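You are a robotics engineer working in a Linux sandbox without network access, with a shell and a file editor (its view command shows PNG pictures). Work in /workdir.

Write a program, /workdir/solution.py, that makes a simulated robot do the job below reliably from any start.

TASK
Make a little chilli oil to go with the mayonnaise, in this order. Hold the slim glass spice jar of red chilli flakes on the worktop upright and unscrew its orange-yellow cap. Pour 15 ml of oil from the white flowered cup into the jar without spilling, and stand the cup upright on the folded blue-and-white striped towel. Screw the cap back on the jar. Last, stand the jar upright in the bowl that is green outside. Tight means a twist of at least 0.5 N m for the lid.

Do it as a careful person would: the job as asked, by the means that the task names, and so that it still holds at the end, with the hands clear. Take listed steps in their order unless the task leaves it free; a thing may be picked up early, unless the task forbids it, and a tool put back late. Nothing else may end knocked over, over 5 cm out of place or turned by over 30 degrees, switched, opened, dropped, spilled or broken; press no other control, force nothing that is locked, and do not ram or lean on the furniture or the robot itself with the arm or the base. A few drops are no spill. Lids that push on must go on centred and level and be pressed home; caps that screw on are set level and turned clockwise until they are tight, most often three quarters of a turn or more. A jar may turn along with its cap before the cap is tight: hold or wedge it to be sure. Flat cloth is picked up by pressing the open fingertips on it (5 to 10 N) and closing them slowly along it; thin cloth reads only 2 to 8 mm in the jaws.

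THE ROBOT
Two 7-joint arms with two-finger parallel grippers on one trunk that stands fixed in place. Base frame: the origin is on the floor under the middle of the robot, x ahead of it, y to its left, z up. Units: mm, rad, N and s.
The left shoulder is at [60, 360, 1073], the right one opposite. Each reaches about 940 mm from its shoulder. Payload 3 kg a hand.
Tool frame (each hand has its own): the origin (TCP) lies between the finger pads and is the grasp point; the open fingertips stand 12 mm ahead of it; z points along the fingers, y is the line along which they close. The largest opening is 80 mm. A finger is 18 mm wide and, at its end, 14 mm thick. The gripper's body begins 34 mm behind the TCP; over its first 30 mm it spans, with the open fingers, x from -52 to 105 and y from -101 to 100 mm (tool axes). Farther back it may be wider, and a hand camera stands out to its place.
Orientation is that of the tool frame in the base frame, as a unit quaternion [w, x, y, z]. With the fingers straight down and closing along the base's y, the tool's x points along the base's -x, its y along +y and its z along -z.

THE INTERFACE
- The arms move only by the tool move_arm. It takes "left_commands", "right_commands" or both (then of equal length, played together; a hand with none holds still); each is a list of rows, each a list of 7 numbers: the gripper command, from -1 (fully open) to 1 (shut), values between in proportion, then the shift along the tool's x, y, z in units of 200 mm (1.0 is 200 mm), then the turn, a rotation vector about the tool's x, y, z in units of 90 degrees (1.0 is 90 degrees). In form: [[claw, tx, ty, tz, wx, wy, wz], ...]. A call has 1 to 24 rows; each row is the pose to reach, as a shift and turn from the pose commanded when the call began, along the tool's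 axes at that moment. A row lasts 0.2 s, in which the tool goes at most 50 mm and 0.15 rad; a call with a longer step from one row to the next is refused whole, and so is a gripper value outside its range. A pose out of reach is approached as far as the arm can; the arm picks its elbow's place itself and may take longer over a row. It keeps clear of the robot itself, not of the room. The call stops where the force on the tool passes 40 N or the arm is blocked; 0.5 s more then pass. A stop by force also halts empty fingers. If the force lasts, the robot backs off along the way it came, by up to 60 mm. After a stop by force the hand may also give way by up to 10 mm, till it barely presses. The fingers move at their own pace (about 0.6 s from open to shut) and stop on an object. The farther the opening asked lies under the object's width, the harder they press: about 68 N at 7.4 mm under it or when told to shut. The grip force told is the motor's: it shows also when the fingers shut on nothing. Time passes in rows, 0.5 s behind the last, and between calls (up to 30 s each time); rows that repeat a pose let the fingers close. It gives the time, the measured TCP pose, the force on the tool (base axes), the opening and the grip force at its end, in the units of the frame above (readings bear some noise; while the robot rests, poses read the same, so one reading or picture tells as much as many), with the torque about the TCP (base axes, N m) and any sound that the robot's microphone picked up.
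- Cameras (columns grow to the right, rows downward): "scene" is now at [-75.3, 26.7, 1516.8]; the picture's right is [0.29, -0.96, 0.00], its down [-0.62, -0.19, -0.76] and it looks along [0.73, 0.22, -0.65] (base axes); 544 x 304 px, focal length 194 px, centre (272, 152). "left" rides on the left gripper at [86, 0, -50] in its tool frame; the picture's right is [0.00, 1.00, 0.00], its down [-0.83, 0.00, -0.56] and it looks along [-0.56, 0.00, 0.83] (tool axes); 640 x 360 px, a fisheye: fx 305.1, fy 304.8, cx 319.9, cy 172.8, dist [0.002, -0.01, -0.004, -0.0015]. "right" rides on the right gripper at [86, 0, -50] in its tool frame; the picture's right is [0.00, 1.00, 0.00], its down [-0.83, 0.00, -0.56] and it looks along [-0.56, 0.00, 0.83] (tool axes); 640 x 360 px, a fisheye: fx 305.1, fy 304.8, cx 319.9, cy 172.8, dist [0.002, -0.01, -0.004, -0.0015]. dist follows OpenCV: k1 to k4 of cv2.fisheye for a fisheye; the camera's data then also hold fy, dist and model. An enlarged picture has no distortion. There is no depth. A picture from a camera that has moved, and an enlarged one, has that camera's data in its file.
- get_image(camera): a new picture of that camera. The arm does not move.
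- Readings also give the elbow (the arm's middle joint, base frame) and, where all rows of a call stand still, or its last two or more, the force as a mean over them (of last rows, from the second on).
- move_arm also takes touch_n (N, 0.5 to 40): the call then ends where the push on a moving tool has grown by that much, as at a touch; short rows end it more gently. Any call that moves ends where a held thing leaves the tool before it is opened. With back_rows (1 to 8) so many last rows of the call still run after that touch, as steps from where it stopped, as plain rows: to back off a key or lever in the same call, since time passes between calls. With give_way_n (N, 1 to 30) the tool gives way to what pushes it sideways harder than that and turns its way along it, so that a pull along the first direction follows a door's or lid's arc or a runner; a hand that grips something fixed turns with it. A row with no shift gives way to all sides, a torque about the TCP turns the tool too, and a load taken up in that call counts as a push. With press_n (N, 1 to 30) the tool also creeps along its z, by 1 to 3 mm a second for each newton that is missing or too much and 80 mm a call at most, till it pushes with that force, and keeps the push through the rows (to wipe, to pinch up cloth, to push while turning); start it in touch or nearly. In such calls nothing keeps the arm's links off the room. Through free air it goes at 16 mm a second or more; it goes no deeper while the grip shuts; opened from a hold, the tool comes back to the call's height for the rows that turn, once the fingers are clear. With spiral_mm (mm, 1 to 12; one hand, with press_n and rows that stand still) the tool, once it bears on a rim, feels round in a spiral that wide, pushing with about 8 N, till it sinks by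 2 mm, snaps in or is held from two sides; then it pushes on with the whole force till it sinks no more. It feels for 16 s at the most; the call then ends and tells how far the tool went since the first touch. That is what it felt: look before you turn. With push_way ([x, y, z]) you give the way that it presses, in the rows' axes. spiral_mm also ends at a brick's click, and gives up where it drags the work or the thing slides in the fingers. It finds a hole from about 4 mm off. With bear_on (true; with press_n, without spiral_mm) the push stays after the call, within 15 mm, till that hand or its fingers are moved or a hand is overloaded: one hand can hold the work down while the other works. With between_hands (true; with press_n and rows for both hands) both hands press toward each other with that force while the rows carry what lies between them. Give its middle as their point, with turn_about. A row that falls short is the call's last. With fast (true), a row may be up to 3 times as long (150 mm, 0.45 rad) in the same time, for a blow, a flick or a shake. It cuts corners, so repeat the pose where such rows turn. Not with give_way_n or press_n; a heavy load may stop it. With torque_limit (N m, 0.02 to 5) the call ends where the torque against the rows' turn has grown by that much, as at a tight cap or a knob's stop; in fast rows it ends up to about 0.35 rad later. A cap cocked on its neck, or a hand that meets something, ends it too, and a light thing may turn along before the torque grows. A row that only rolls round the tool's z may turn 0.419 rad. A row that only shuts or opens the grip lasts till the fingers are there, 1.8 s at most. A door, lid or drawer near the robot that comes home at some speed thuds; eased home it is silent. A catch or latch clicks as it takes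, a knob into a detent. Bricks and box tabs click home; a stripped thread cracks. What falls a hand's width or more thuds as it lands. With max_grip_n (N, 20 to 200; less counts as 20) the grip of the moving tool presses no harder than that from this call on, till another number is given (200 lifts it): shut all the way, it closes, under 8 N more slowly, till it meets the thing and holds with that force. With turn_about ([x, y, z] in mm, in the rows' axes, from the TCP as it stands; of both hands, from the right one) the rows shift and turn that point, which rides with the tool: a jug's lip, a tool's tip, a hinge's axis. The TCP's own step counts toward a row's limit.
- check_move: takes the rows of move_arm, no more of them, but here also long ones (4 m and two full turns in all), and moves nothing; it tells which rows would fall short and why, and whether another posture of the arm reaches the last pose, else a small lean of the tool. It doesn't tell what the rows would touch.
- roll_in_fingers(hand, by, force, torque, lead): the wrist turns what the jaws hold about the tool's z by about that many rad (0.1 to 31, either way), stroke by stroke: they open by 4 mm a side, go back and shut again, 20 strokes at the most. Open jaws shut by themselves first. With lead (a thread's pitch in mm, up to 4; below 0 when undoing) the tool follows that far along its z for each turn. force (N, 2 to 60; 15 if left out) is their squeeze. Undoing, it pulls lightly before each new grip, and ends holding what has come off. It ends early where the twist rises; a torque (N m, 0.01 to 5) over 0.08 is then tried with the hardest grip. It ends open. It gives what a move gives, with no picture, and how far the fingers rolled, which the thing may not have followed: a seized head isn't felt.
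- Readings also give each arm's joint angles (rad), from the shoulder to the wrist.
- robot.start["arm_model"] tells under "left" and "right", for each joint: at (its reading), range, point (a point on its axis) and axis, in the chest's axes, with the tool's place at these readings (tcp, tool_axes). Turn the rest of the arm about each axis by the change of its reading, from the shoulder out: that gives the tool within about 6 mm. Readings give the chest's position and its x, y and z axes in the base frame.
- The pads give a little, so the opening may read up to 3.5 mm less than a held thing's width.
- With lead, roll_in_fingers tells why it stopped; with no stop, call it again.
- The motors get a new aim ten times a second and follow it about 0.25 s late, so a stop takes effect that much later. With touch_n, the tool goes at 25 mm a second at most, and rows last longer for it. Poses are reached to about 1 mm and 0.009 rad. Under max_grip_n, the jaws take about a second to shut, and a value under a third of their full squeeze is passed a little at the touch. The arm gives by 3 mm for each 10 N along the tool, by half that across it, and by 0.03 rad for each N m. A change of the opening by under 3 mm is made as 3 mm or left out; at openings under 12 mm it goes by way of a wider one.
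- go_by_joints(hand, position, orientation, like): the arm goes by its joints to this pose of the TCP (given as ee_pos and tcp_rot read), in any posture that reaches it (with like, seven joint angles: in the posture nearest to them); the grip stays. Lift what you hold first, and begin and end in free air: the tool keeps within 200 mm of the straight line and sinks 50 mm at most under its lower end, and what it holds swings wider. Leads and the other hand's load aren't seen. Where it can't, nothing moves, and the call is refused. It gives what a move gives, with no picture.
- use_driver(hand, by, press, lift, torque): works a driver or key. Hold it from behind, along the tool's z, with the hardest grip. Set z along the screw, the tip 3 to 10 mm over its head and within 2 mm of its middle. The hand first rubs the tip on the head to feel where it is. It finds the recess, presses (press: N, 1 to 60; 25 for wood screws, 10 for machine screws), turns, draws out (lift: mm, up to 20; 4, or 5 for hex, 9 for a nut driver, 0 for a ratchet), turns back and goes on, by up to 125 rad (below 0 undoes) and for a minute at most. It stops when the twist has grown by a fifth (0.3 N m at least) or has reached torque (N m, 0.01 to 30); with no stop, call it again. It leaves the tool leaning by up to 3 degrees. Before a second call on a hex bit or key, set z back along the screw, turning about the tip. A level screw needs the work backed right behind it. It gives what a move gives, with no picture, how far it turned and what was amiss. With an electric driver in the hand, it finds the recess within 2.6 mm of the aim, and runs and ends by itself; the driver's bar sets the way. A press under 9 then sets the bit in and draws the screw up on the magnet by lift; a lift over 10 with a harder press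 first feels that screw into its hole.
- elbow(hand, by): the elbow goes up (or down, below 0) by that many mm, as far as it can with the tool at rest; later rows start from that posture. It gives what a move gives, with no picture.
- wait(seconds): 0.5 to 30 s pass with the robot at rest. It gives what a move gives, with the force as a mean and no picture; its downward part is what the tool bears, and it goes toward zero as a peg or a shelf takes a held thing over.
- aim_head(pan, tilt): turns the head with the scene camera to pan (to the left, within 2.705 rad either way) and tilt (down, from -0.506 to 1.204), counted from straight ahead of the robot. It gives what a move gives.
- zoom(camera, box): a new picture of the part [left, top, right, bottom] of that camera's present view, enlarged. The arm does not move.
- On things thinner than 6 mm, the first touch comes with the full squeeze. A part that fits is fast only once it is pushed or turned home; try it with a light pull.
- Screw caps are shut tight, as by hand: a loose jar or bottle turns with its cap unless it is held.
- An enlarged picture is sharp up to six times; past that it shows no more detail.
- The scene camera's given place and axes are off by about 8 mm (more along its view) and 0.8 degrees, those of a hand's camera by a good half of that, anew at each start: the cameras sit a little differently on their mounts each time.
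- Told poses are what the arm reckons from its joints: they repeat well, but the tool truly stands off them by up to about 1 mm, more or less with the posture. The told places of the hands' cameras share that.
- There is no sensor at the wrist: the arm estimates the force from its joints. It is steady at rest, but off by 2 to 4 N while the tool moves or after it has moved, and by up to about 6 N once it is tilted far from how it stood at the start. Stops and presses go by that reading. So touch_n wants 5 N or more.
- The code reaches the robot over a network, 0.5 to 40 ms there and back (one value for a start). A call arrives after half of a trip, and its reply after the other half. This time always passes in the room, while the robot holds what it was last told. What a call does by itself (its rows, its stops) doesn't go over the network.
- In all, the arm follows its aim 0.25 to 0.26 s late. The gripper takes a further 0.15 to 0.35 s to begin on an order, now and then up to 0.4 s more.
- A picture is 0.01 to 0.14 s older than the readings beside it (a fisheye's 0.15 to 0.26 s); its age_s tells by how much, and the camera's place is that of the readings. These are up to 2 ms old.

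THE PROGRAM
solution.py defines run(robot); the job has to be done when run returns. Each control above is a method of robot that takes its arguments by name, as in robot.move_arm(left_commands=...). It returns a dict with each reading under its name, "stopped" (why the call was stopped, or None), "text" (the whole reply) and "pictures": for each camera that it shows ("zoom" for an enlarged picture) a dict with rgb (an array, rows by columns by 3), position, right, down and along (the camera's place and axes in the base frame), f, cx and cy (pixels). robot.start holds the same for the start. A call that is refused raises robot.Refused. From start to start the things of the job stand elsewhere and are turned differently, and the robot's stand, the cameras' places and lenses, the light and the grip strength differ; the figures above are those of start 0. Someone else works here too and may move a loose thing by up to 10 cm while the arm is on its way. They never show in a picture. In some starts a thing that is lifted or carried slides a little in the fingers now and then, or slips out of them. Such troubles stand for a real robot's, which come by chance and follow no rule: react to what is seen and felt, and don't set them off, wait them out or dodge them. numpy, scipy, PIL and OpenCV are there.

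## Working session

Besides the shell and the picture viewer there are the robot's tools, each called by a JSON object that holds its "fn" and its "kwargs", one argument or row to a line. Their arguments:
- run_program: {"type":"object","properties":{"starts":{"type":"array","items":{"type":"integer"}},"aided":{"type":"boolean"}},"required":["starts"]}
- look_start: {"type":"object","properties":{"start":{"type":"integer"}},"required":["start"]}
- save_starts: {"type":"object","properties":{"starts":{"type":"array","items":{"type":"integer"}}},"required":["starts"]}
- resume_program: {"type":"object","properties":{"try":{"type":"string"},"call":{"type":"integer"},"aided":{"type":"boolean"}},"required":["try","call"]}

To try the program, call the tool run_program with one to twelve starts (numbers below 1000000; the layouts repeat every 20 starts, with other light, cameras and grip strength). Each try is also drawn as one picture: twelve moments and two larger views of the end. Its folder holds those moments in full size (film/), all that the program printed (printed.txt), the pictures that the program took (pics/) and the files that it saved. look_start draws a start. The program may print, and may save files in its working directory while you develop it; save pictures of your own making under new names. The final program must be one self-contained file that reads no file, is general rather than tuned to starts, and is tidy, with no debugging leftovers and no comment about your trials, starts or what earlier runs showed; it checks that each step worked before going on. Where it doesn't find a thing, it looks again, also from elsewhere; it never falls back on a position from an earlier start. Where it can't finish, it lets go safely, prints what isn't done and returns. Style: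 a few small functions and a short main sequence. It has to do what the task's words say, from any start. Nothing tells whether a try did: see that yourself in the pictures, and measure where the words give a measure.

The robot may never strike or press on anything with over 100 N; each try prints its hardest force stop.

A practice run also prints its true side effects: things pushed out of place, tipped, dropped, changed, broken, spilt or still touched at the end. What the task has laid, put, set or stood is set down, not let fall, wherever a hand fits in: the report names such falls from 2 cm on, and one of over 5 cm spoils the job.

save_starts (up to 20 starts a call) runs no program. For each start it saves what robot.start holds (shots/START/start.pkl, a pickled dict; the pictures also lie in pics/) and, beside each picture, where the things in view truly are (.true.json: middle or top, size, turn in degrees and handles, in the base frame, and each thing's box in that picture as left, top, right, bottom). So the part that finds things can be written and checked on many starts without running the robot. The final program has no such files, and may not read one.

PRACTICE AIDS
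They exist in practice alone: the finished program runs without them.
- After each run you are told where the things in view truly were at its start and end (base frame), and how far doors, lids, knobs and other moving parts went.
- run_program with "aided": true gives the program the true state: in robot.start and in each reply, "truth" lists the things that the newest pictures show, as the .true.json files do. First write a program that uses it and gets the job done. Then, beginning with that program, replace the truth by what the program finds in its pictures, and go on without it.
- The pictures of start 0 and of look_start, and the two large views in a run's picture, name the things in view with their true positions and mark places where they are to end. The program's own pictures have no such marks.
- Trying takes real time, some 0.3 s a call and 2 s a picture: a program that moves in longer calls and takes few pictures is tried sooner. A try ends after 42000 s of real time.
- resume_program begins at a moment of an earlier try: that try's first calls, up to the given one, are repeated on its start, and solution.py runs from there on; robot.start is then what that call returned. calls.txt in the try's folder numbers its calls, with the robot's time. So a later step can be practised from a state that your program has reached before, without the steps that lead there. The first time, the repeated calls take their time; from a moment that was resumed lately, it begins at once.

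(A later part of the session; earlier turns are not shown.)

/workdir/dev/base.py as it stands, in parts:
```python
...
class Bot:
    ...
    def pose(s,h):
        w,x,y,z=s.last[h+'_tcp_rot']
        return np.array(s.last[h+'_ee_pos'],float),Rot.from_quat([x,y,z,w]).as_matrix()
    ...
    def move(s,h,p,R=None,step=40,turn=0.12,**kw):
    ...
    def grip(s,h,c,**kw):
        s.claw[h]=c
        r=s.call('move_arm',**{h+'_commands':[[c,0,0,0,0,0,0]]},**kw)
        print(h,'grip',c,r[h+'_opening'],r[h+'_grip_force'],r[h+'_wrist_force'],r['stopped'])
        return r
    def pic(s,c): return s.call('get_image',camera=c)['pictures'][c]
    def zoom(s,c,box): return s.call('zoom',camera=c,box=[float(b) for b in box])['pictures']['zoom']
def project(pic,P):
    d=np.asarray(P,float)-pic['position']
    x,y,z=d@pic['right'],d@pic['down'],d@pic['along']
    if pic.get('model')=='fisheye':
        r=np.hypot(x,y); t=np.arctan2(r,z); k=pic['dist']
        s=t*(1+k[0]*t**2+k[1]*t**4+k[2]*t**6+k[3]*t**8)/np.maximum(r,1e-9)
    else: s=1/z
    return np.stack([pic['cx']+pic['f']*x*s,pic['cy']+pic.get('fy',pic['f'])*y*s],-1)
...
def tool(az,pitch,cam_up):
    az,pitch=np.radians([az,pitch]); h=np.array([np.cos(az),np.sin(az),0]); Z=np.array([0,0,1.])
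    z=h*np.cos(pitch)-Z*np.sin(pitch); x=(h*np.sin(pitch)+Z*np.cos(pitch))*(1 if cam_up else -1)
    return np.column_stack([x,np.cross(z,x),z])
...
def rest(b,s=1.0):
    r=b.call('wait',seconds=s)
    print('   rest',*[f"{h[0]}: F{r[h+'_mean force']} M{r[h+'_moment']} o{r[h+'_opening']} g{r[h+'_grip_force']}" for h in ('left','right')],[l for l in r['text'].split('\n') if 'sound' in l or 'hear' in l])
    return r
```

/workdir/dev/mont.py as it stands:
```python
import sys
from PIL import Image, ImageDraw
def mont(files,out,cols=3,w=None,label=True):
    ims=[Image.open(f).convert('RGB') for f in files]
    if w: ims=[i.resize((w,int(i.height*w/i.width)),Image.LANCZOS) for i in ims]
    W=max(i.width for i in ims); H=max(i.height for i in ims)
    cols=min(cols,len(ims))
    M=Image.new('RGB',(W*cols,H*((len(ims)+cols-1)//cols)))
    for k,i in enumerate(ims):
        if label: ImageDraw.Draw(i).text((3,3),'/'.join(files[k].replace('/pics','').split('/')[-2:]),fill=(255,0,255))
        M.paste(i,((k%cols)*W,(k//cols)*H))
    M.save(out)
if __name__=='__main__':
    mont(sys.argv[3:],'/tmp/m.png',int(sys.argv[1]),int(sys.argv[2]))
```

{"fn": "run_program", "kwargs": {
  "starts": [1],
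  "aided": true
}}

```text
start 1: the program ran to its end; ended at 99 s after 71 calls; force stops 0; side effects: chilli flakes jar is still touched; chilli flakes jar/cap is still touched; picture: runs/004_start1/film.png
truly, at the start (base frame, mm): chilli flakes jar middle [612.0, 41.0, 950.0], turned -46.0 degrees; flowered cup middle [486.0, -168.0, 943.0], turned 72.0 degrees; folded tea towel middle [526.0, 390.0, 908.0], turned 119.0 degrees; dip bowl top [425.0, -448.0, 908.0], turned 28.0 degrees; lid middle [612.0, 41.0, 994.0], turned -46.0 degrees; speed dial middle [782.0, -391.0, 1269.0], turned to 0.0 degrees (shut 0.0, open 160.0); kitchen scale tare button middle [734.0, 55.0, 919.0], slid to -0.0 (shut 0.0, open 2.0); stick blender middle [769.0, -396.0, 1171.0], turned -70.0 degrees; kitchen scale middle [820.0, 110.0, 909.0], turned -90.0 degrees; kettle lid middle [976.0, 364.0, 1115.0], turned to -0.0 degrees (shut 0.0, open 82.0); kettle switch middle [902.0, 282.0, 938.0], turned to 0.0 degrees (shut 0.0, open 14.0)
truly, at the end (base frame, mm): chilli flakes jar middle [612.0, 41.0, 950.0], turned -46.0 degrees; flowered cup middle [486.0, -168.0, 943.0], turned 72.0 degrees; folded tea towel middle [526.0, 390.0, 908.0], turned 119.0 degrees; dip bowl top [425.0, -448.0, 908.0], turned 28.0 degrees; lid middle [612.0, 41.0, 998.0], turned -2.0 degrees; kitchen scale tare button middle [734.0, 55.0, 919.0], slid to -0.0 (shut 0.0, open 2.0); kitchen scale middle [820.0, 110.0, 909.0], turned -90.0 degrees; blender plug middle [870.0, -90.0, 952.0], turned -90.0 degrees; top drawer middle [529.0, -335.0, 780.0], slid to 0.0 (shut 0.0, open 475.0); blender cord middle [859.0, -319.0, 957.0]
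truly, parts that move: speed dial turns from 0 (shut) to 160 (open) degrees: 0 at the start, 0 to 0 on the way, 0 at the end; kitchen scale tare button slides from 0 (shut) to 2 (open) mm: -0 at the start, -0 to -0 on the way, -0 at the end; kettle lid turns from 0 (shut) to 82 (open) degrees: -0 at the start, -0 to -0 on the way, -0 at the end; kettle switch turns from 0 (shut) to 14 (open) degrees: 0 at the start, 0 to 0 on the way, 0 at the end; socket switch turns from -9 (shut) to 9 (open) degrees: 9 at the start, 9 to 9 on the way, 9 at the end; top drawer slides from 0 (shut) to 475 (open) mm: 0 at the start, 0 to 0 on the way, 0 at the end; blender on key slides from 0 (shut) to 2 (open) mm: -0 at the start, -0 to -0 on the way, -0 at the end; blender turbo key slides from 0 (shut) to 2 (open) mm: -0 at the start, -0 to -0 on the way, -0 at the end

   rest l: F[-2.27, -2.06, 1.57] M[0.09, -0.22, 0.04] o41.1 g68.1 r: F[2.98, -0.41, -1.76] M[-0.22, -0.13, -0.09] o38.7 g67.6 []
right move [612.   41.  998.4] err [ 0.1 -0.4  1.2] [-0.15  0.32  0.14] F [1.6, 0.5, 1.4] q [0.363, 0.641, 0.068, 1.428, 0.796, 1.443, -2.107] None
   rest l: F[-3.63, -2.46, -0.2] M[-0.1, -0.23, 0.15] o41.1 g68.1 r: F[1.9, 0.31, 1.14] M[0.09, 0.23, 0.26] o38.7 g68.1 []
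   truth lid [612.0, 42.0, 998.0] yaw -84.0 tilt 0 {}
   truth chilli flakes jar [612.0, 41.0, 950.0] yaw -46.0 tilt 0 {}
right move [ 612.1   40.6 1002.6] err [-0.3 -0.2 -1.8] [-0.06 -0.14  0.02] F [3.6, 0.7, -2.2] q [0.363, 0.637, 0.07, 1.429, 0.796, 1.442, -2.105] None
   rest l: F[-4.46, -2.6, -0.52] M[-0.09, -0.29, 0.14] o41.1 g68.2 r: F[3.45, 0.72, -1.87] M[0.08, 0.07, 0.21] o38.7 g68.1 []
right move [612.1  40.6 999.6] err [ 0.2  0.2 -0.1] [ 0.09 -0.04 -0.04] F [2.6, 0.1, -1.4] q [0.363, 0.641, 0.07, 1.428, 0.796, 1.442, -2.107] None
right grip -0.4 55.8 0.1 [0.7, -0.5, -2.3] None
right move [612.   41.  998.4] err [ 0.3  0.2 -0.7] [ 0.23 -0.03 -0.04] F [-0.7, 0.3, -2.2] q [0.602, 0.346, 0.129, 1.948, 1.752, 0.089, -1.881] None
right grip 1 38.7 68.2 [2.5, -0.2, -2.4] None
   rest l: F[-2.72, -1.94, -0.02] M[-0.13, -0.28, 0.11] o41.1 g68.5 r: F[2.61, -0.09, -2.4] M[-0.12, -0.22, 0.04] o38.7 g67.6 []
right move [612.  41. 999.] err [ 0.  -0.8  0.3] [-0.11 -0.1   0.03] F [3.3, -0.1, -1.4] q [0.353, 0.635, 0.084, 1.435, 0.785, 1.429, -2.108] None
   rest l: F[-3.81, -1.8, 0.92] M[0.0, -0.26, 0.15] o41.1 g67.9 r: F[3.48, -0.4, -1.67] M[0.33, 0.16, 0.47] o38.7 g67.9 []
   truth lid [611.0, 41.0, 999.0] yaw -5.0 tilt 1 {}
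   truth chilli flakes jar [611.0, 41.0, 950.0] yaw -46.0 tilt 0 {}
right move [ 611.8   40.3 1002.4] err [ 0.1  0.5 -0.7] [0.04 0.09 0.02] F [1.3, -1.4, -3.5] q [0.353, 0.635, 0.086, 1.431, 0.784, 1.435, -2.103] None
   rest l: F[-3.46, -1.35, 0.81] M[0.04, -0.2, 0.25] o41.1 g68.4 r: F[1.31, -1.01, -4.13] M[0.53, 0.21, 0.38] o38.7 g68.4 []
right move [611.8  40.3 999.4] err [-0.1 -0.1  0.7] [-0.   -0.1   0.41] F [3.9, 0.6, -1.5] q [0.353, 0.637, 0.086, 1.431, 0.782, 1.435, -2.112] None
right grip -0.4 55.8 0.1 [-0.2, 1.3, -1.6] None
right move [612.  41. 999.] err [-0.1 -0.3 -0.4] [ 0.13  0.03 -0.5 ] F [0.9, 0.6, -2.1] q [0.595, 0.346, 0.14, 1.95, 1.749, 0.077, -1.871] None
right grip 1 38.7 67.7 [0.5, 0.2, -1.4] None
   rest l: F[-1.13, -3.53, 1.85] M[0.18, -0.16, 0.14] o41.1 g67.9 r: F[0.53, 0.1, -1.62] M[-0.15, -0.27, -0.07] o38.7 g68.3 []
```

```bash
cd /workdir; cut -c1-175 runs/004_start1/printed.txt | grep -v 'truth chilli' | head -58; ls runs/004_start1/pics | grep png | tr '\n' ' '; python3 dev/mont.py 2 0 $(ls runs/004_start1/pics/*.png | sed -n '4,9p')
```

```text
left move [ 612.   132.5 1170.6] err [-0.1  0.  -0.4] [0.07 0.11 0.12] F [-1.1, -3.3, -0.3] q [-0.028, 0.094, 0.087, 2.054, 1.506, 1.459, 1.002] None
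left move [612.  132.5 970.6] err [0.  0.3 0.8] [-0.27 -0.22 -0.13] F [-1.0, -1.7, 0.5] q [-0.028, 0.438, 0.093, 2.075, 1.532, 1.426, 0.63] None
left move [612.   43.  961.2] err [-0.1 -0.6 -0.5] [-0.16 -0.11 -0.12] F [-0.9, -2.3, -0.1] q [0.075, 0.494, 0.176, 2.021, 1.648, 1.286, 0.623] None
left grip 1 41.1 67.6 [-0.8, -1.7, 0.4] None
   rest l: F[-0.71, -1.75, 0.41] M[0.0, -0.15, 0.09] o41.1 g68.4 r: F[-0.62, 0.57, -0.01] M[-0.04, -0.1, -0.07] o80.1 g0.1 []
   truth lid [612.0, 41.0, 995.0] yaw -46.0 tilt 0 {}
right move [ 627.7   -2.2 1184.6] err [-0.  -0.   0.5] [ 0.17 -0.11  0.34] F [0.3, 0.2, -2.6] q [0.387, 0.321, -0.058, 1.501, 0.906, 1.429, -1.784] None
right move [ 627.7   -2.2 1054.6] err [ 0.1 -0.6 -0.5] [-0.11  0.01 -0.41] F [-0.3, 0.3, -2.2] q [0.38, 0.401, -0.026, 1.684, 0.953, 1.243, -1.976] None
every row is in reach
right move [612.  41. 996.] err [ 0.3  0.6 -0.3] [-0.17  0.13  0.28] F [0.5, 0.0, -2.1] q [0.457, 0.485, -0.016, 1.705, 1.009, 1.133, -2.026] None
every row is in reach
every row is in reach
every row is in reach
every row is in reach
right move [612.  41. 996.] err [-1.1 -0.9  0.8] [ 0.21  0.13 -0.16] F [-0.2, -0.2, -0.8] q [0.639, 0.342, 0.087, 1.953, 1.766, 0.098, -1.881] None
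right grip 1 38.7 68.2 [2.5, -1.2, -0.8] None
   rest l: F[-4.96, -1.01, 0.64] M[-0.05, -0.16, 0.26] o41.1 g68.1 r: F[3.28, 0.16, -0.86] M[-0.06, -0.14, -0.03] o38.7 g67.6 []
right move [612.   41.  996.6] err [ 0.1 -0.6  0.5] [-0.26  0.09  0.14] F [2.1, -0.2, -0.8] q [0.41, 0.641, 0.005, 1.428, 0.827, 1.454, -2.124] None
   rest l: F[-4.53, -3.12, -0.98] M[-0.21, -0.1, 0.27] o41.1 g68.3 r: F[2.28, 0.01, -0.44] M[0.31, 0.08, 0.27] o38.7 g68.1 []
   truth lid [611.0, 41.0, 995.0] yaw 34.0 tilt 0 {}
right move [ 612.    40.3 1000.1] err [ 0.1  0.  -2.5] [-0.09 -0.07 -0.11] F [4.2, 1.1, -5.4] q [0.41, 0.639, 0.005, 1.429, 0.826, 1.454, -2.124] None
   rest l: F[-4.76, -3.0, 0.19] M[-0.23, -0.14, 0.26] o41.1 g67.7 r: F[4.17, 0.93, -5.15] M[0.29, 0.08, 0.4] o38.7 g68.1 []
right move [612.   40.3 997.1] err [-0.1  0.   0.7] [-0.02 -0.04  0.04] F [3.9, 0.8, -5.1] q [0.41, 0.639, 0.005, 1.429, 0.826, 1.454, -2.124] None
right grip -0.4 55.8 0.1 [-0.6, 0.9, -2.2] None
right move [612.   41.  996.6] err [0.1 1.6 1.1] [ 0.36  0.02 -0.66] F [0.5, 0.2, -2.1] q [0.623, 0.349, 0.112, 1.943, 1.773, 0.082, -1.885] None
right grip 1 39.0 67.8 [2.7, 0.0, -1.0] None
   rest l: F[-3.53, -2.37, 1.0] M[0.02, -0.22, 0.15] o41.1 g68.5 r: F[2.81, -0.02, -1.07] M[-0.3, -0.07, 0.13] o39.0 g68.3 []
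right move [612.   41.  997.2] err [-0.8 -0.3  1.4] [-0.14  0.2  -0.02] F [3.5, -0.4, 2.7] q [0.394, 0.635, 0.028, 1.435, 0.82, 1.445, -2.119] None
   rest l: F[-3.86, -2.45, 0.76] M[0.04, -0.16, 0.08] o41.1 g67.7 r: F[3.42, -0.52, 2.55] M[0.11, 0.12, 0.17] o39.0 g68.3 []
   truth lid [612.0, 41.0, 996.0] yaw 115.0 tilt 0 {}
right move [ 611.2   40.8 1001.6] err [ 0.   0.1 -3. ] [0. 0. 0.] F [4.7, 0.6, -2.9] q [0.394, 0.634, 0.028, 1.436, 0.819, 1.443, -2.117] None
   rest l: F[-4.23, -2.09, 0.77] M[0.04, -0.21, 0.08] o41.1 g67.8 r: F[4.61, 0.37, -3.17] M[0.11, 0.06, 0.17] o39.0 g67.7 []
right move [611.2  40.8 998.6] err [0.1 0.1 0. ] [0. 0. 0.] F [4.5, 0.2, -3.4] q [0.394, 0.634, 0.028, 1.436, 0.819, 1.443, -2.117] None
right grip -0.4 55.8 0.0 [-0.4, 1.0, -2.4] None
right move [612.   41.  997.2] err [ 0.9 -0.3  0.6] [-0.07  0.12 -0.13] F [-0.4, 0.1, -1.0] q [0.642, 0.346, 0.084, 1.95, 1.742, 0.098, -1.862] None
right grip 1 38.7 67.9 [1.1, 0.2, -2.0] None
   rest l: F[-2.57, -2.66, 2.28] M[0.21, -0.18, 0.24] o41.1 g68.1 r: F[1.03, 0.32, -1.98] M[-0.11, -0.19, 0.05] o38.7 g68.1 []
right move [612.   41.  997.8] err [ 0.3 -0.7  0.5] [-0.13 -0.26  0.15] F [0.7, -0.6, 0.2] q [0.382, 0.639, 0.044, 1.431, 0.808, 1.442, -2.119] None
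   rest l: F[-2.35, -1.45, 0.67] M[0.0, -0.22, 0.12] o41.1 g67.9 r: F[0.8, -0.43, 0.06] M[0.06, -0.01, 0.26] o38.7 g68.2 []
   truth lid [612.0, 41.0, 997.0] yaw -165.0 tilt 0 {}
right move [ 612.4   40.3 1001.2] err [ 0.2  0.4 -2.2] [ 0.05 -0.14 -0.06] F [1.8, -0.3, -5.9] q [0.382, 0.637, 0.045, 1.431, 0.808, 1.438, -2.117] None
   rest l: F[-3.04, 0.27, 3.63] M[0.1, -0.28, 0.15] o41.1 g68.2 r: F[1.9, -0.32, -6.14] M[0.1, -0.08, 0.25] o38.7 g68.0 []
right move [612.4  40.3 998.2] err [-0.3  0.   0.5] [ 0.12 -0.12 -0.25] F [3.2, -0.3, -7.0] q [0.382, 0.634, 0.045, 1.436, 0.808, 1.436, -2.119] None
right grip -0.4 55.8 0.1 [-0.4, 0.8, -3.2] None
right move [612.   41.  997.8] err [-0.6  0.2  1.3] [ 0.21  0.13 -0.16] F [0.7, 0.4, -1.9] q [0.583, 0.344, 0.152, 1.951, 1.744, 0.08, -1.873] None
right grip 1 38.7 67.7 [2.8, -0.6, -1.6] None
   rest l: F[-2.27, -2.06, 1.57] M[0.09, -0.22, 0.04] o41.1 g68.1 r: F[2.98, -0.41, -1.76] M[-0.22, -0.13, -0.09] o38.7 g67.6 []
right move [612.   41.  998.4] err [ 0.1 -0.4  1.2] [-0.15  0.32  0.14] F [1.6, 0.5, 1.4] q [0.363, 0.641, 0.068, 1.428, 0.796, 1.443, -2.107] None
   rest l: F[-3.63, -2.46, -0.2] M[-0.1, -0.23, 0.15] o41.1 g68.1 r: F[1.9, 0.31, 1.14] M[0.09, 0.23, 0.26] o38.7 g68.1 []
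   truth lid [612.0, 42.0, 998.0] yaw -84.0 tilt 0 {}
right move [ 612.1   40.6 1002.6] err [-0.3 -0.2 -1.8] [-0.06 -0.14  0.02] F [3.6, 0.7, -2.2] q [0.363, 0.637, 0.07, 1.429, 0.796, 1.442, -2.105] None
   rest l: F[-4.46, -2.6, -0.52] M[-0.09, -0.29, 0.14] o41.1 g68.2 r: F[3.45, 0.72, -1.87] M[0.08, 0.07, 0.21] o38.7 g68.1 []
right move [612.1  40.6 999.6] err [ 0.2  0.2 -0.1] [ 0.09 -0.04 -0.04] F [2.6, 0.1, -1.4] q [0.363, 0.641, 0.07, 1.428, 0.796, 1.442, -2.107] None
right grip -0.4 55.8 0.1 [0.7, -0.5, -2.3] None
right move [612.   41.  998.4] err [ 0.3  0.2 -0.7] [ 0.23 -0.03 -0.04] F [-0.7, 0.3, -2.2] q [0.602, 0.346, 0.129, 1.948, 1.752, 0.089, -1.881] None
right grip 1 38.7 68.2 [2.5, -0.2, -2.4] None
   rest l: F[-2.72, -1.94, -0.02] M[-0.13, -0.28, 0.11] o41.1 g68.5 r: F[2.61, -0.09, -2.4] M[-0.12, -0.22, 0.04] o38.7 g67.6 []
right move [612.  41. 999.] err [ 0.  -0.8  0.3] [-0.11 -0.1   0.03] F [3.3, -0.1, -1.4] q [0.353, 0.635, 0.084, 1.435, 0.785, 1.429, -2.108] None
000_left.png 000_right.png 000_scene.png 007_left.png 011_right.png 014_right.png 015_left.png 016_scene.png 027_left.png 040_left.png 052_left.png 065_left.png 078_left.png 
```

View /tmp/m.png

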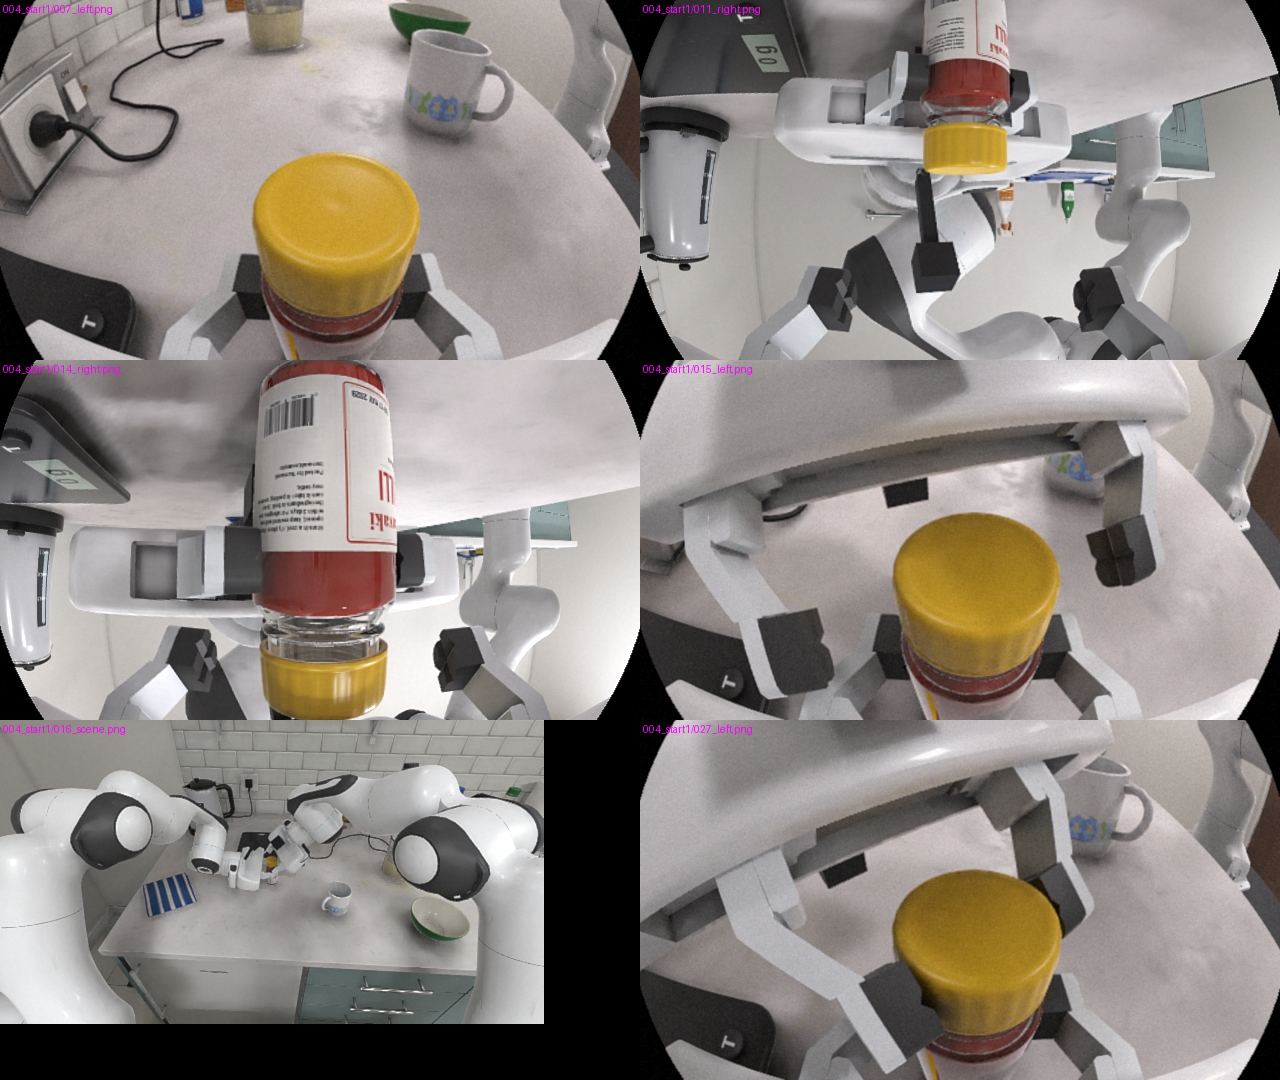

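```bash
cd /workdir; cat > solution.py <<'E'
import sys, os
sys.path.insert(0,'/workdir')
from dev.base import *
def run(robot):
    b=Bot(robot); b.claw={'left':1,'right':1}
    jar=np.array([612,41,950.])
    c=np.array([*jar[:2],999.5])
    b.move('right',c,tool(90,40,False)); b.move('right',c,tool(110,40,False))
    b.pic('right')
    b.move('right',c+[0,0,20],step=5,touch_n=10); rest(b)
    b.pic('right'); b.pic('left'); tr(b,'lid','chilli flakes jar')
    b.move('right',c+[0,-30,25]); b.move('right',c+[60,-120,60],tool(120,40,False)); b.pic('right');b.pic('left')
    b.zoom('left',[200,120,460,360])
    b.grip('left',-1)
    p,R=b.pose('left'); b.move('left',p-70*R[:,2]); b.pic('left'); b.zoom('left',[230,40,410,280])
    b.move('left',p-70*R[:,2]+[0,0,150])
    b.move('right',[700,-150,1120],tool(110,40,False))
    cup=np.array([486,-168,985.])
    G=tool(-90,45,True)
    b.move('left',cup+[0,30,100],G); p=b.pic('left'); u=project(p,cup-[0,0,20]); b.zoom('left',[u[0]-100,u[1]-100,u[0]+100,u[1]+100])
    b.move('left',cup+[0,0,30],G); p=b.pic('left'); u=project(p,cup-[0,0,20]); b.zoom('left',[u[0]-120,u[1]-120,u[0]+120,u[1]+120])
E
```

```text
(no output)
```

{"fn": "resume_program", "kwargs": {
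  "try": "004_start1",
  "call": 71,
  "aided": true
}}

```text
start 1: the program crashed; ended at 116 s after 24 calls; force stops 0; side effects: chilli flakes jar/cap is still touched; picture: runs/005_start1/film.png
truly, at the start (base frame, mm): chilli flakes jar middle [612.0, 41.0, 950.0], turned -46.0 degrees; flowered cup middle [486.0, -168.0, 943.0], turned 72.0 degrees; folded tea towel middle [526.0, 390.0, 908.0], turned 119.0 degrees; dip bowl top [425.0, -448.0, 908.0], turned 28.0 degrees; lid middle [612.0, 41.0, 994.0], turned -46.0 degrees; speed dial middle [782.0, -391.0, 1269.0], turned to 0.0 degrees (shut 0.0, open 160.0); kitchen scale tare button middle [734.0, 55.0, 919.0], slid to -0.0 (shut 0.0, open 2.0); stick blender middle [769.0, -396.0, 1171.0], turned -70.0 degrees; kitchen scale middle [820.0, 110.0, 909.0], turned -90.0 degrees; kettle lid middle [976.0, 364.0, 1115.0], turned to -0.0 degrees (shut 0.0, open 82.0); kettle switch middle [902.0, 282.0, 938.0], turned to 0.0 degrees (shut 0.0, open 14.0)
truly, at the end (base frame, mm): chilli flakes jar middle [612.0, 41.0, 950.0], turned -46.0 degrees; flowered cup middle [486.0, -168.0, 943.0], turned 72.0 degrees; folded tea towel middle [526.0, 390.0, 908.0], turned 119.0 degrees; dip bowl top [425.0, -448.0, 908.0], turned 28.0 degrees; lid middle [701.0, -149.0, 1119.0], turned 59.0 degrees; blender plug middle [870.0, -90.0, 952.0], turned -90.0 degrees; stick blender middle [769.0, -396.0, 1171.0], turned -71.0 degrees; blender shaft middle [720.0, -413.0, 1000.0], turned -71.0 degrees; blender cord middle [859.0, -319.0, 957.0]; kitchen scale tare button middle [734.0, 55.0, 919.0], slid to -0.0 (shut 0.0, open 2.0); top drawer middle [529.0, -335.0, 780.0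], slid to 0.0 (shut 0.0, open 475.0); green bowl middle [425.0, -448.0, 934.0], turned 28.0 degrees; blending beaker middle [693.0, -423.0, 977.0], turned -90.0 degrees; kitchen scale middle [820.0, 110.0, 909.0], turned -90.0 degrees; second drawer middle [529.0, -335.0, 636.0], slid to 0.0 (shut 0.0, open 475.0)
truly, parts that move: speed dial turns from 0 (shut) to 160 (open) degrees: 0 at the start, 0 to 0 on the way, 0 at the end; kitchen scale tare button slides from 0 (shut) to 2 (open) mm: -0 at the start, -0 to -0 on the way, -0 at the end; kettle lid turns from 0 (shut) to 82 (open) degrees: -0 at the start, -0 to -0 on the way, -0 at the end; kettle switch turns from 0 (shut) to 14 (open) degrees: 0 at the start, 0 to 0 on the way, 0 at the end; socket switch turns from -9 (shut) to 9 (open) degrees: 9 at the start, 9 to 9 on the way, 9 at the end; top drawer slides from 0 (shut) to 475 (open) mm: 0 at the start, 0 to 0 on the way, 0 at the end; second drawer slides from 0 (shut) to 475 (open) mm: 0 at the start, 0 to 0 on the way, 0 at the end
1, -3.0] q [0.375, 0.45, 0.077, 1.707, 0.962, 1.127, -1.983] None
   rest l: F[-0.77, -2.93, 0.55] M[0.07, -0.09, 0.15] o41.1 g68.4 r: F[0.5, 1.1, -3.23] M[-0.02, 0.16, 0.32] o38.7 g67.4 []
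   truth lid [611.0, 42.0, 1018.0] yaw 59.0 tilt 1 {}
   truth chilli flakes jar [612.0, 41.0, 950.0] yaw -46.0 tilt 0 {}
right move [ 612.    11.  1024.5] err [-0.3 -0.1  0.2] [-0.11  0.02  0.1 ] F [0.2, 1.4, -1.8] q [0.339, 0.408, 0.065, 1.749, 0.953, 1.162, -2.011] None
right move [ 672.   -79.  1059.5] err [ 0.  -0.1 -0.2] [-0.08  0.1  -0.2 ] F [-0.3, 0.8, -3.0] q [0.188, 0.56, 0.024, 1.407, 0.806, 1.536, -2.063] None
left grip -1 80.1 0.0 [-0.8, -2.7, 0.9] None
left move [612.2 112.7 968.2] err [-0.1 -1.1 -0.4] [-0.01 -0.01  0.11] F [-2.1, -2.5, 1.4] q [-0.012, 0.447, 0.124, 2.07, 1.553, 1.382, 0.637] None
left move [ 612.2  112.7 1118.2] err [-0.3  1.3 -0.6] [0. 0. 0.] F [-1.2, -3.0, 0.8] q [-0.03, 0.169, 0.133, 2.079, 1.531, 1.41, 0.906] None
right move [ 700 -150 1120] err [ 1.   0.5 -0.1] [0.04 0.16 0.3 ] F [1.0, 0.9, -3.5] q [0.127, 0.499, -0.054, 1.365, 0.855, 1.592, -1.974] None
left move [ 486. -138. 1085.] err [-0.1 -0.2  0.9] [ 0.03 -0.26  0.02] F [0.1, -0.1, 0.0] q [0.4, 0.134, 0.421, 2.049, 0.958, 0.569, 1.644] None
left move [ 486. -168. 1015.] err [-0.2  0.5  0.9] [-0.05 -0.18 -0.01] F [0.0, -1.7, -0.1] q [0.436, 0.307, 0.454, 2.007, 1.025, 0.431, 1.536] None
Traceback (most recent call last):
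  File "solution.py", line 21, in run
    b.move('left',cup+[0,0,30],G); p=b.pic('left'); u=project(p,cup-[0,0,20]); b.zoom('left',[u[0]-120,u[1]-120,u[0]+120,u[1]+120])
                                                                               ~~~~~~^^^^^^^^^^^^^^^^^^^^^^^^^^^^^^^^^^^^^^^^^^^^^^
  File "/workdir/dev/base.py", line 40, in zoom
    def zoom(s,c,box): return s.call('zoom',camera=c,box=[float(b) for b in box])['pictures']['zoom']
                              ~~~~~~^^^^^^^^^^^^^^^^^^^^^^^^^^^^^^^^^^^^^^^^^^^^^
  File "/workdir/dev/base.py", line 17, in call
    r=getattr(s.r,name)(**kw)
Refused: 401.828534654387 is not a number from 0 to 360
```

```bash
cd /workdir; ls runs/005_start1/pics | grep png | tr '\n' ' '; python3 dev/mont.py 3 560 $(ls runs/005_start1/pics/*.png | grep -v 000_ )
```

```text
091_right.png 094_right.png 095_left.png 098_right.png 099_left.png 100_zoom.png 104_left.png 105_zoom.png 110_left.png 111_zoom.png 113_left.png 
```

View /tmp/m.png

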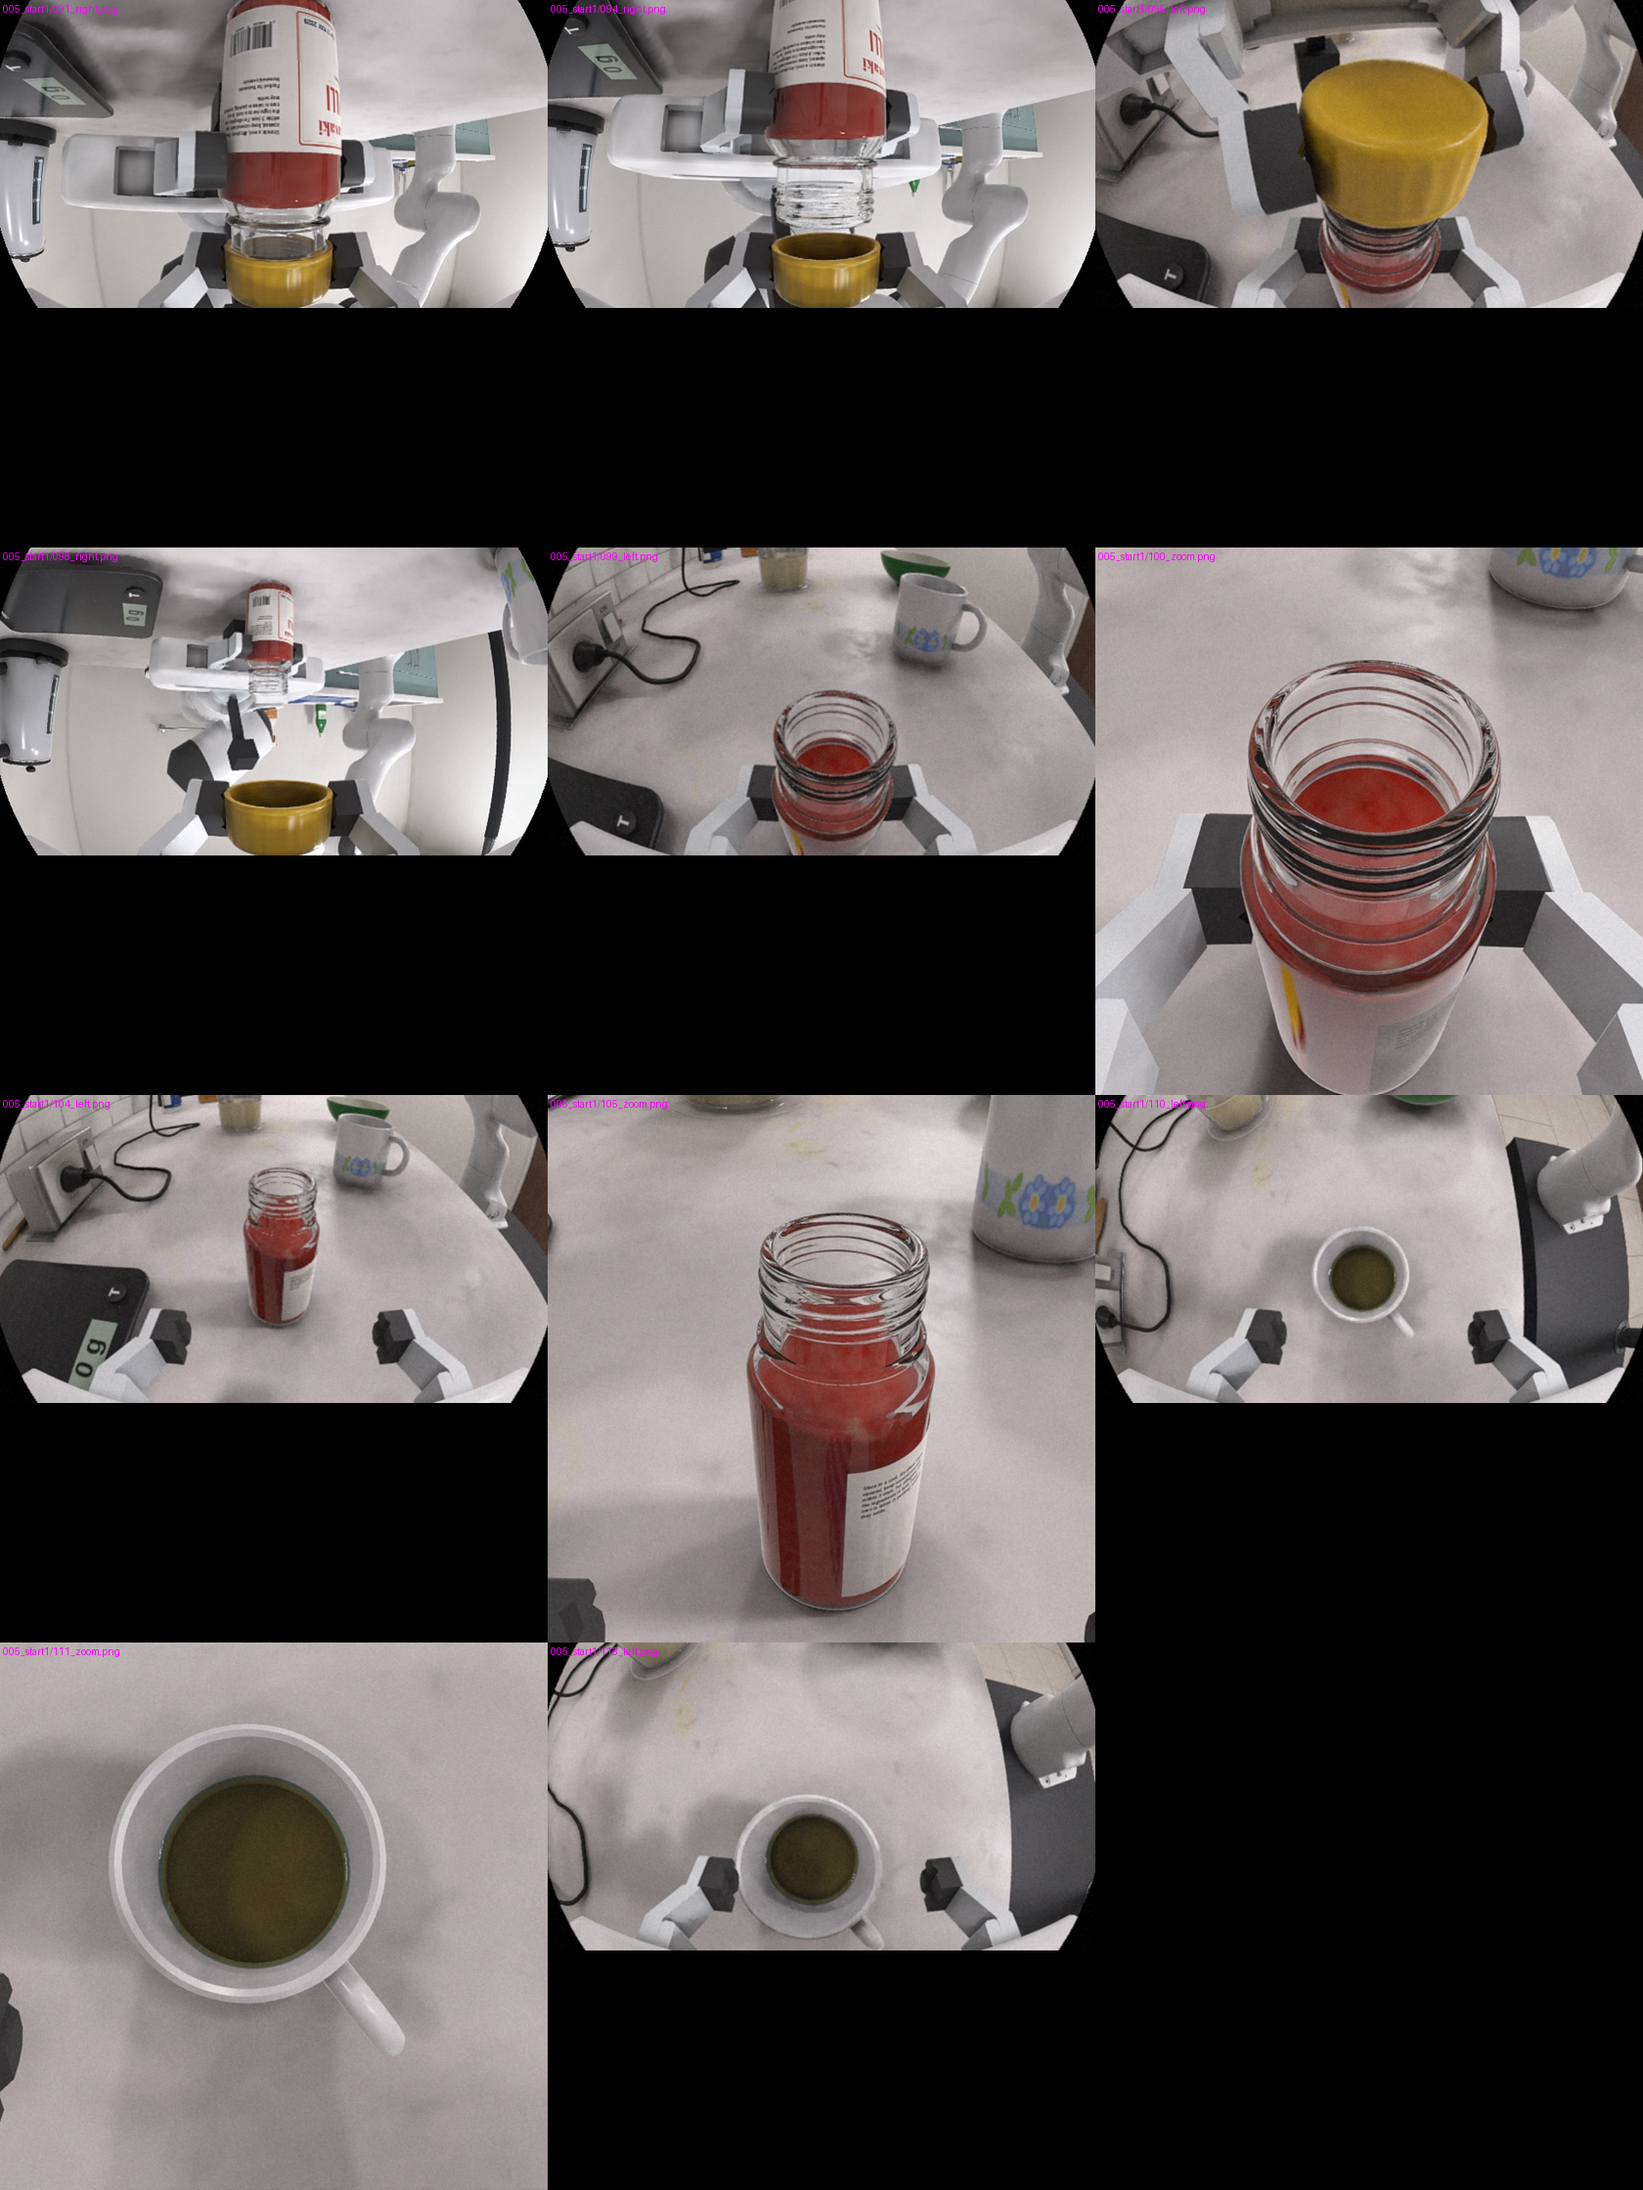

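```bash
cd /workdir; cat >> dev/base.py <<'E'
import json
def load(f):
    f=f.replace('.png','')
    p=json.load(open(f+'.json'))
    p={k:(np.array(v) if isinstance(v,list) else v) for k,v in p.items()}
    p['rgb']=cv2.imread(f+'.png')[...,::-1].copy()
    return p
def rays(pic,uv):
    uv=np.asarray(uv,float)
    x=(uv[...,0]-pic['cx'])/pic['f']; y=(uv[...,1]-pic['cy'])/pic.get('fy',pic['f'])
    if pic.get('model')=='fisheye':
        d=np.maximum(np.hypot(x,y),1e-9); t=d.copy(); k=pic['dist']
        for _ in range(6): t=d/(1+k[0]*t**2+k[1]*t**4+k[2]*t**6+k[3]*t**8)
        x,y,z=x/d*np.sin(t),y/d*np.sin(t),np.cos(t)
    else: z=np.ones_like(x)
    v=x[...,None]*pic['right']+y[...,None]*pic['down']+z[...,None]*pic['along']
    return v/np.linalg.norm(v,axis=-1,keepdims=True)
def onplane(pic,uv,z):
    v=rays(pic,uv); return pic['position']+v*((z-pic['position'][2])/v[...,2])[...,None]
def sample(pic,P,img=None):
    u=project(pic,P).astype(np.float32)
    return cv2.remap((pic['rgb'] if img is None else img).astype(np.float32),u[...,0],u[...,1],cv2.INTER_LINEAR)
def fitcircle(xy):
    A=np.c_[2*xy,np.ones(len(xy))]; s=np.linalg.lstsq(A,(xy**2).sum(1),rcond=None)[0]
    return s[:2],np.sqrt(s[2]+s[:2]@s[:2])
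E
cat > /tmp/g1.py <<'E'
import sys; sys.path.insert(0,'/workdir')
from dev.base import *
out=[]
for f in ['111_zoom','113_left']:
    p=load('runs/005_start1/pics/'+f); print(p['position'],p['f'])
    lab=cv2.cvtColor(p['rgb'],cv2.COLOR_RGB2LAB).astype(int)
    m=(lab[...,0]<90).astype(np.uint8)
    n,l,st,ce=cv2.connectedComponentsWithStats(m)
    u=project(p,[490,-170,925]).astype(int); m=(l==l[u[1],u[0]]).astype(np.uint8)
    c=max(cv2.findContours(m,0,1)[0],key=len)[:,0]
    for z in (915,925,935): print(z,fitcircle(onplane(p,c,z)[:,:2]))
    ctr=fitcircle(onplane(p,c,925)[:,:2])[0]
    a=np.linspace(0,2*np.pi,720); r=np.arange(15,45,.1)
    P=np.stack([ctr[0]+r[:,None]*np.cos(a),ctr[1]+r[:,None]*np.sin(a),985+0*r[:,None]*a],-1)
    out.append(sample(p,P))
cv2.imwrite('/tmp/m.png',np.vstack(out)[...,::-1])
E
python3 /tmp/g1.py
```

```text
[ 485.7 -163.9 1182.4] 857.3
915 (array([ 493.111, -178.198]), np.float64(34.4180464013119))
925 (array([ 492.833, -177.663]), np.float64(33.13090928831904))
935 (array([ 492.556, -177.129]), np.float64(31.84377217533207))
[ 485.5 -192.9 1112.6] 305.1
915 (array([ 494.257, -177.295]), np.float64(35.093386909775255))
925 (array([ 493.814, -178.085]), np.float64(33.31740579086532))
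935 (array([ 493.371, -178.874]), np.float64(31.541424671951418))[ WARN:0@0.539] global loadsave.cpp:1063 imwrite_ Unsupported depth image for selected encoder is fallbacked to CV_8U.
```

View /tmp/m.png

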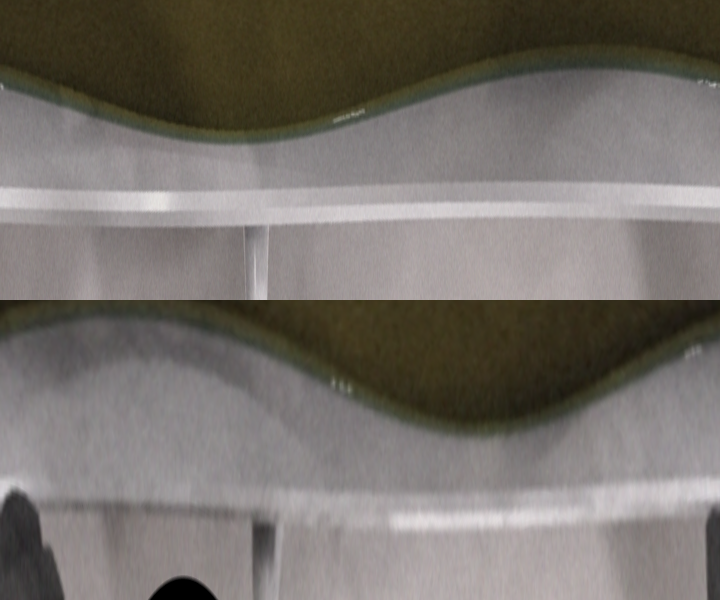

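```bash
cd /workdir
grep -n "" runs/005_start1/calls.txt | tail -4; cat > solution.py <<'E'
import sys, os
sys.path.insert(0,'/workdir')
from dev.base import *
def zoomat(b,c,P,half):
    p=b.pic(c); u=project(p,P); H,W=p['rgb'].shape[:2]
    u=np.clip(u,[half,half],[W-half,H-half]); return b.zoom(c,[u[0]-half,u[1]-half,u[0]+half,u[1]+half])
def run(robot):
    b=Bot(robot); b.claw={'left':-1,'right':1}
    b.move('right',[520,-330,1130],tool(70,40,False))
    cup=np.array([496.9,-174.7,985.])
    G=tool(-90,45,True)
    b.move('left',cup+[0,0,20],G)
    b.move('left',cup+[0,0,-14],G,step=8,touch_n=8)
    b.pic('left')
    b.grip('left',1); rest(b); b.zoom('left',[175,70,465,360]); tr(b,'flowered cup')
    b.move('left',cup+[0,0,10],G,step=10); rest(b); b.zoom('left',[175,70,465,360]); tr(b,'flowered cup')
    az=-115; h=np.array([np.cos(np.radians(az)),np.sin(np.radians(az)),0])
    lip=G.T@np.array([0,-37,14.])
    mouth=np.array([612,41,1000.])
    def at(tilt,up,back=4):
        R=tool(az,45+tilt,True); return mouth-back*h+[0,0,up]-R@lip,R
    b.move('left',cup+[0,0,115],G,step=20)
    b.move('left',*at(0,110),step=20,turn=.06)
    b.move('left',*at(30,70),step=20,turn=.06); b.pic('left')
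    b.move('left',*at(45,25),step=20,turn=.06); b.pic('left');tr(b,'flowered cup')
    b.move('left',*at(50,14),step=20,turn=.03); b.pic('left');tr(b,'flowered cup')
    zoomat(b,'scene',mouth,26)
    b.move('right',[470,-60,1050],tool(30,40,False))
    zoomat(b,'right',mouth,60)
E
```

```text
91:91 114.6 s get_image
92:92 114.6 s zoom
93:93 116.3 s move_arm
94:94 116.3 s get_image
```

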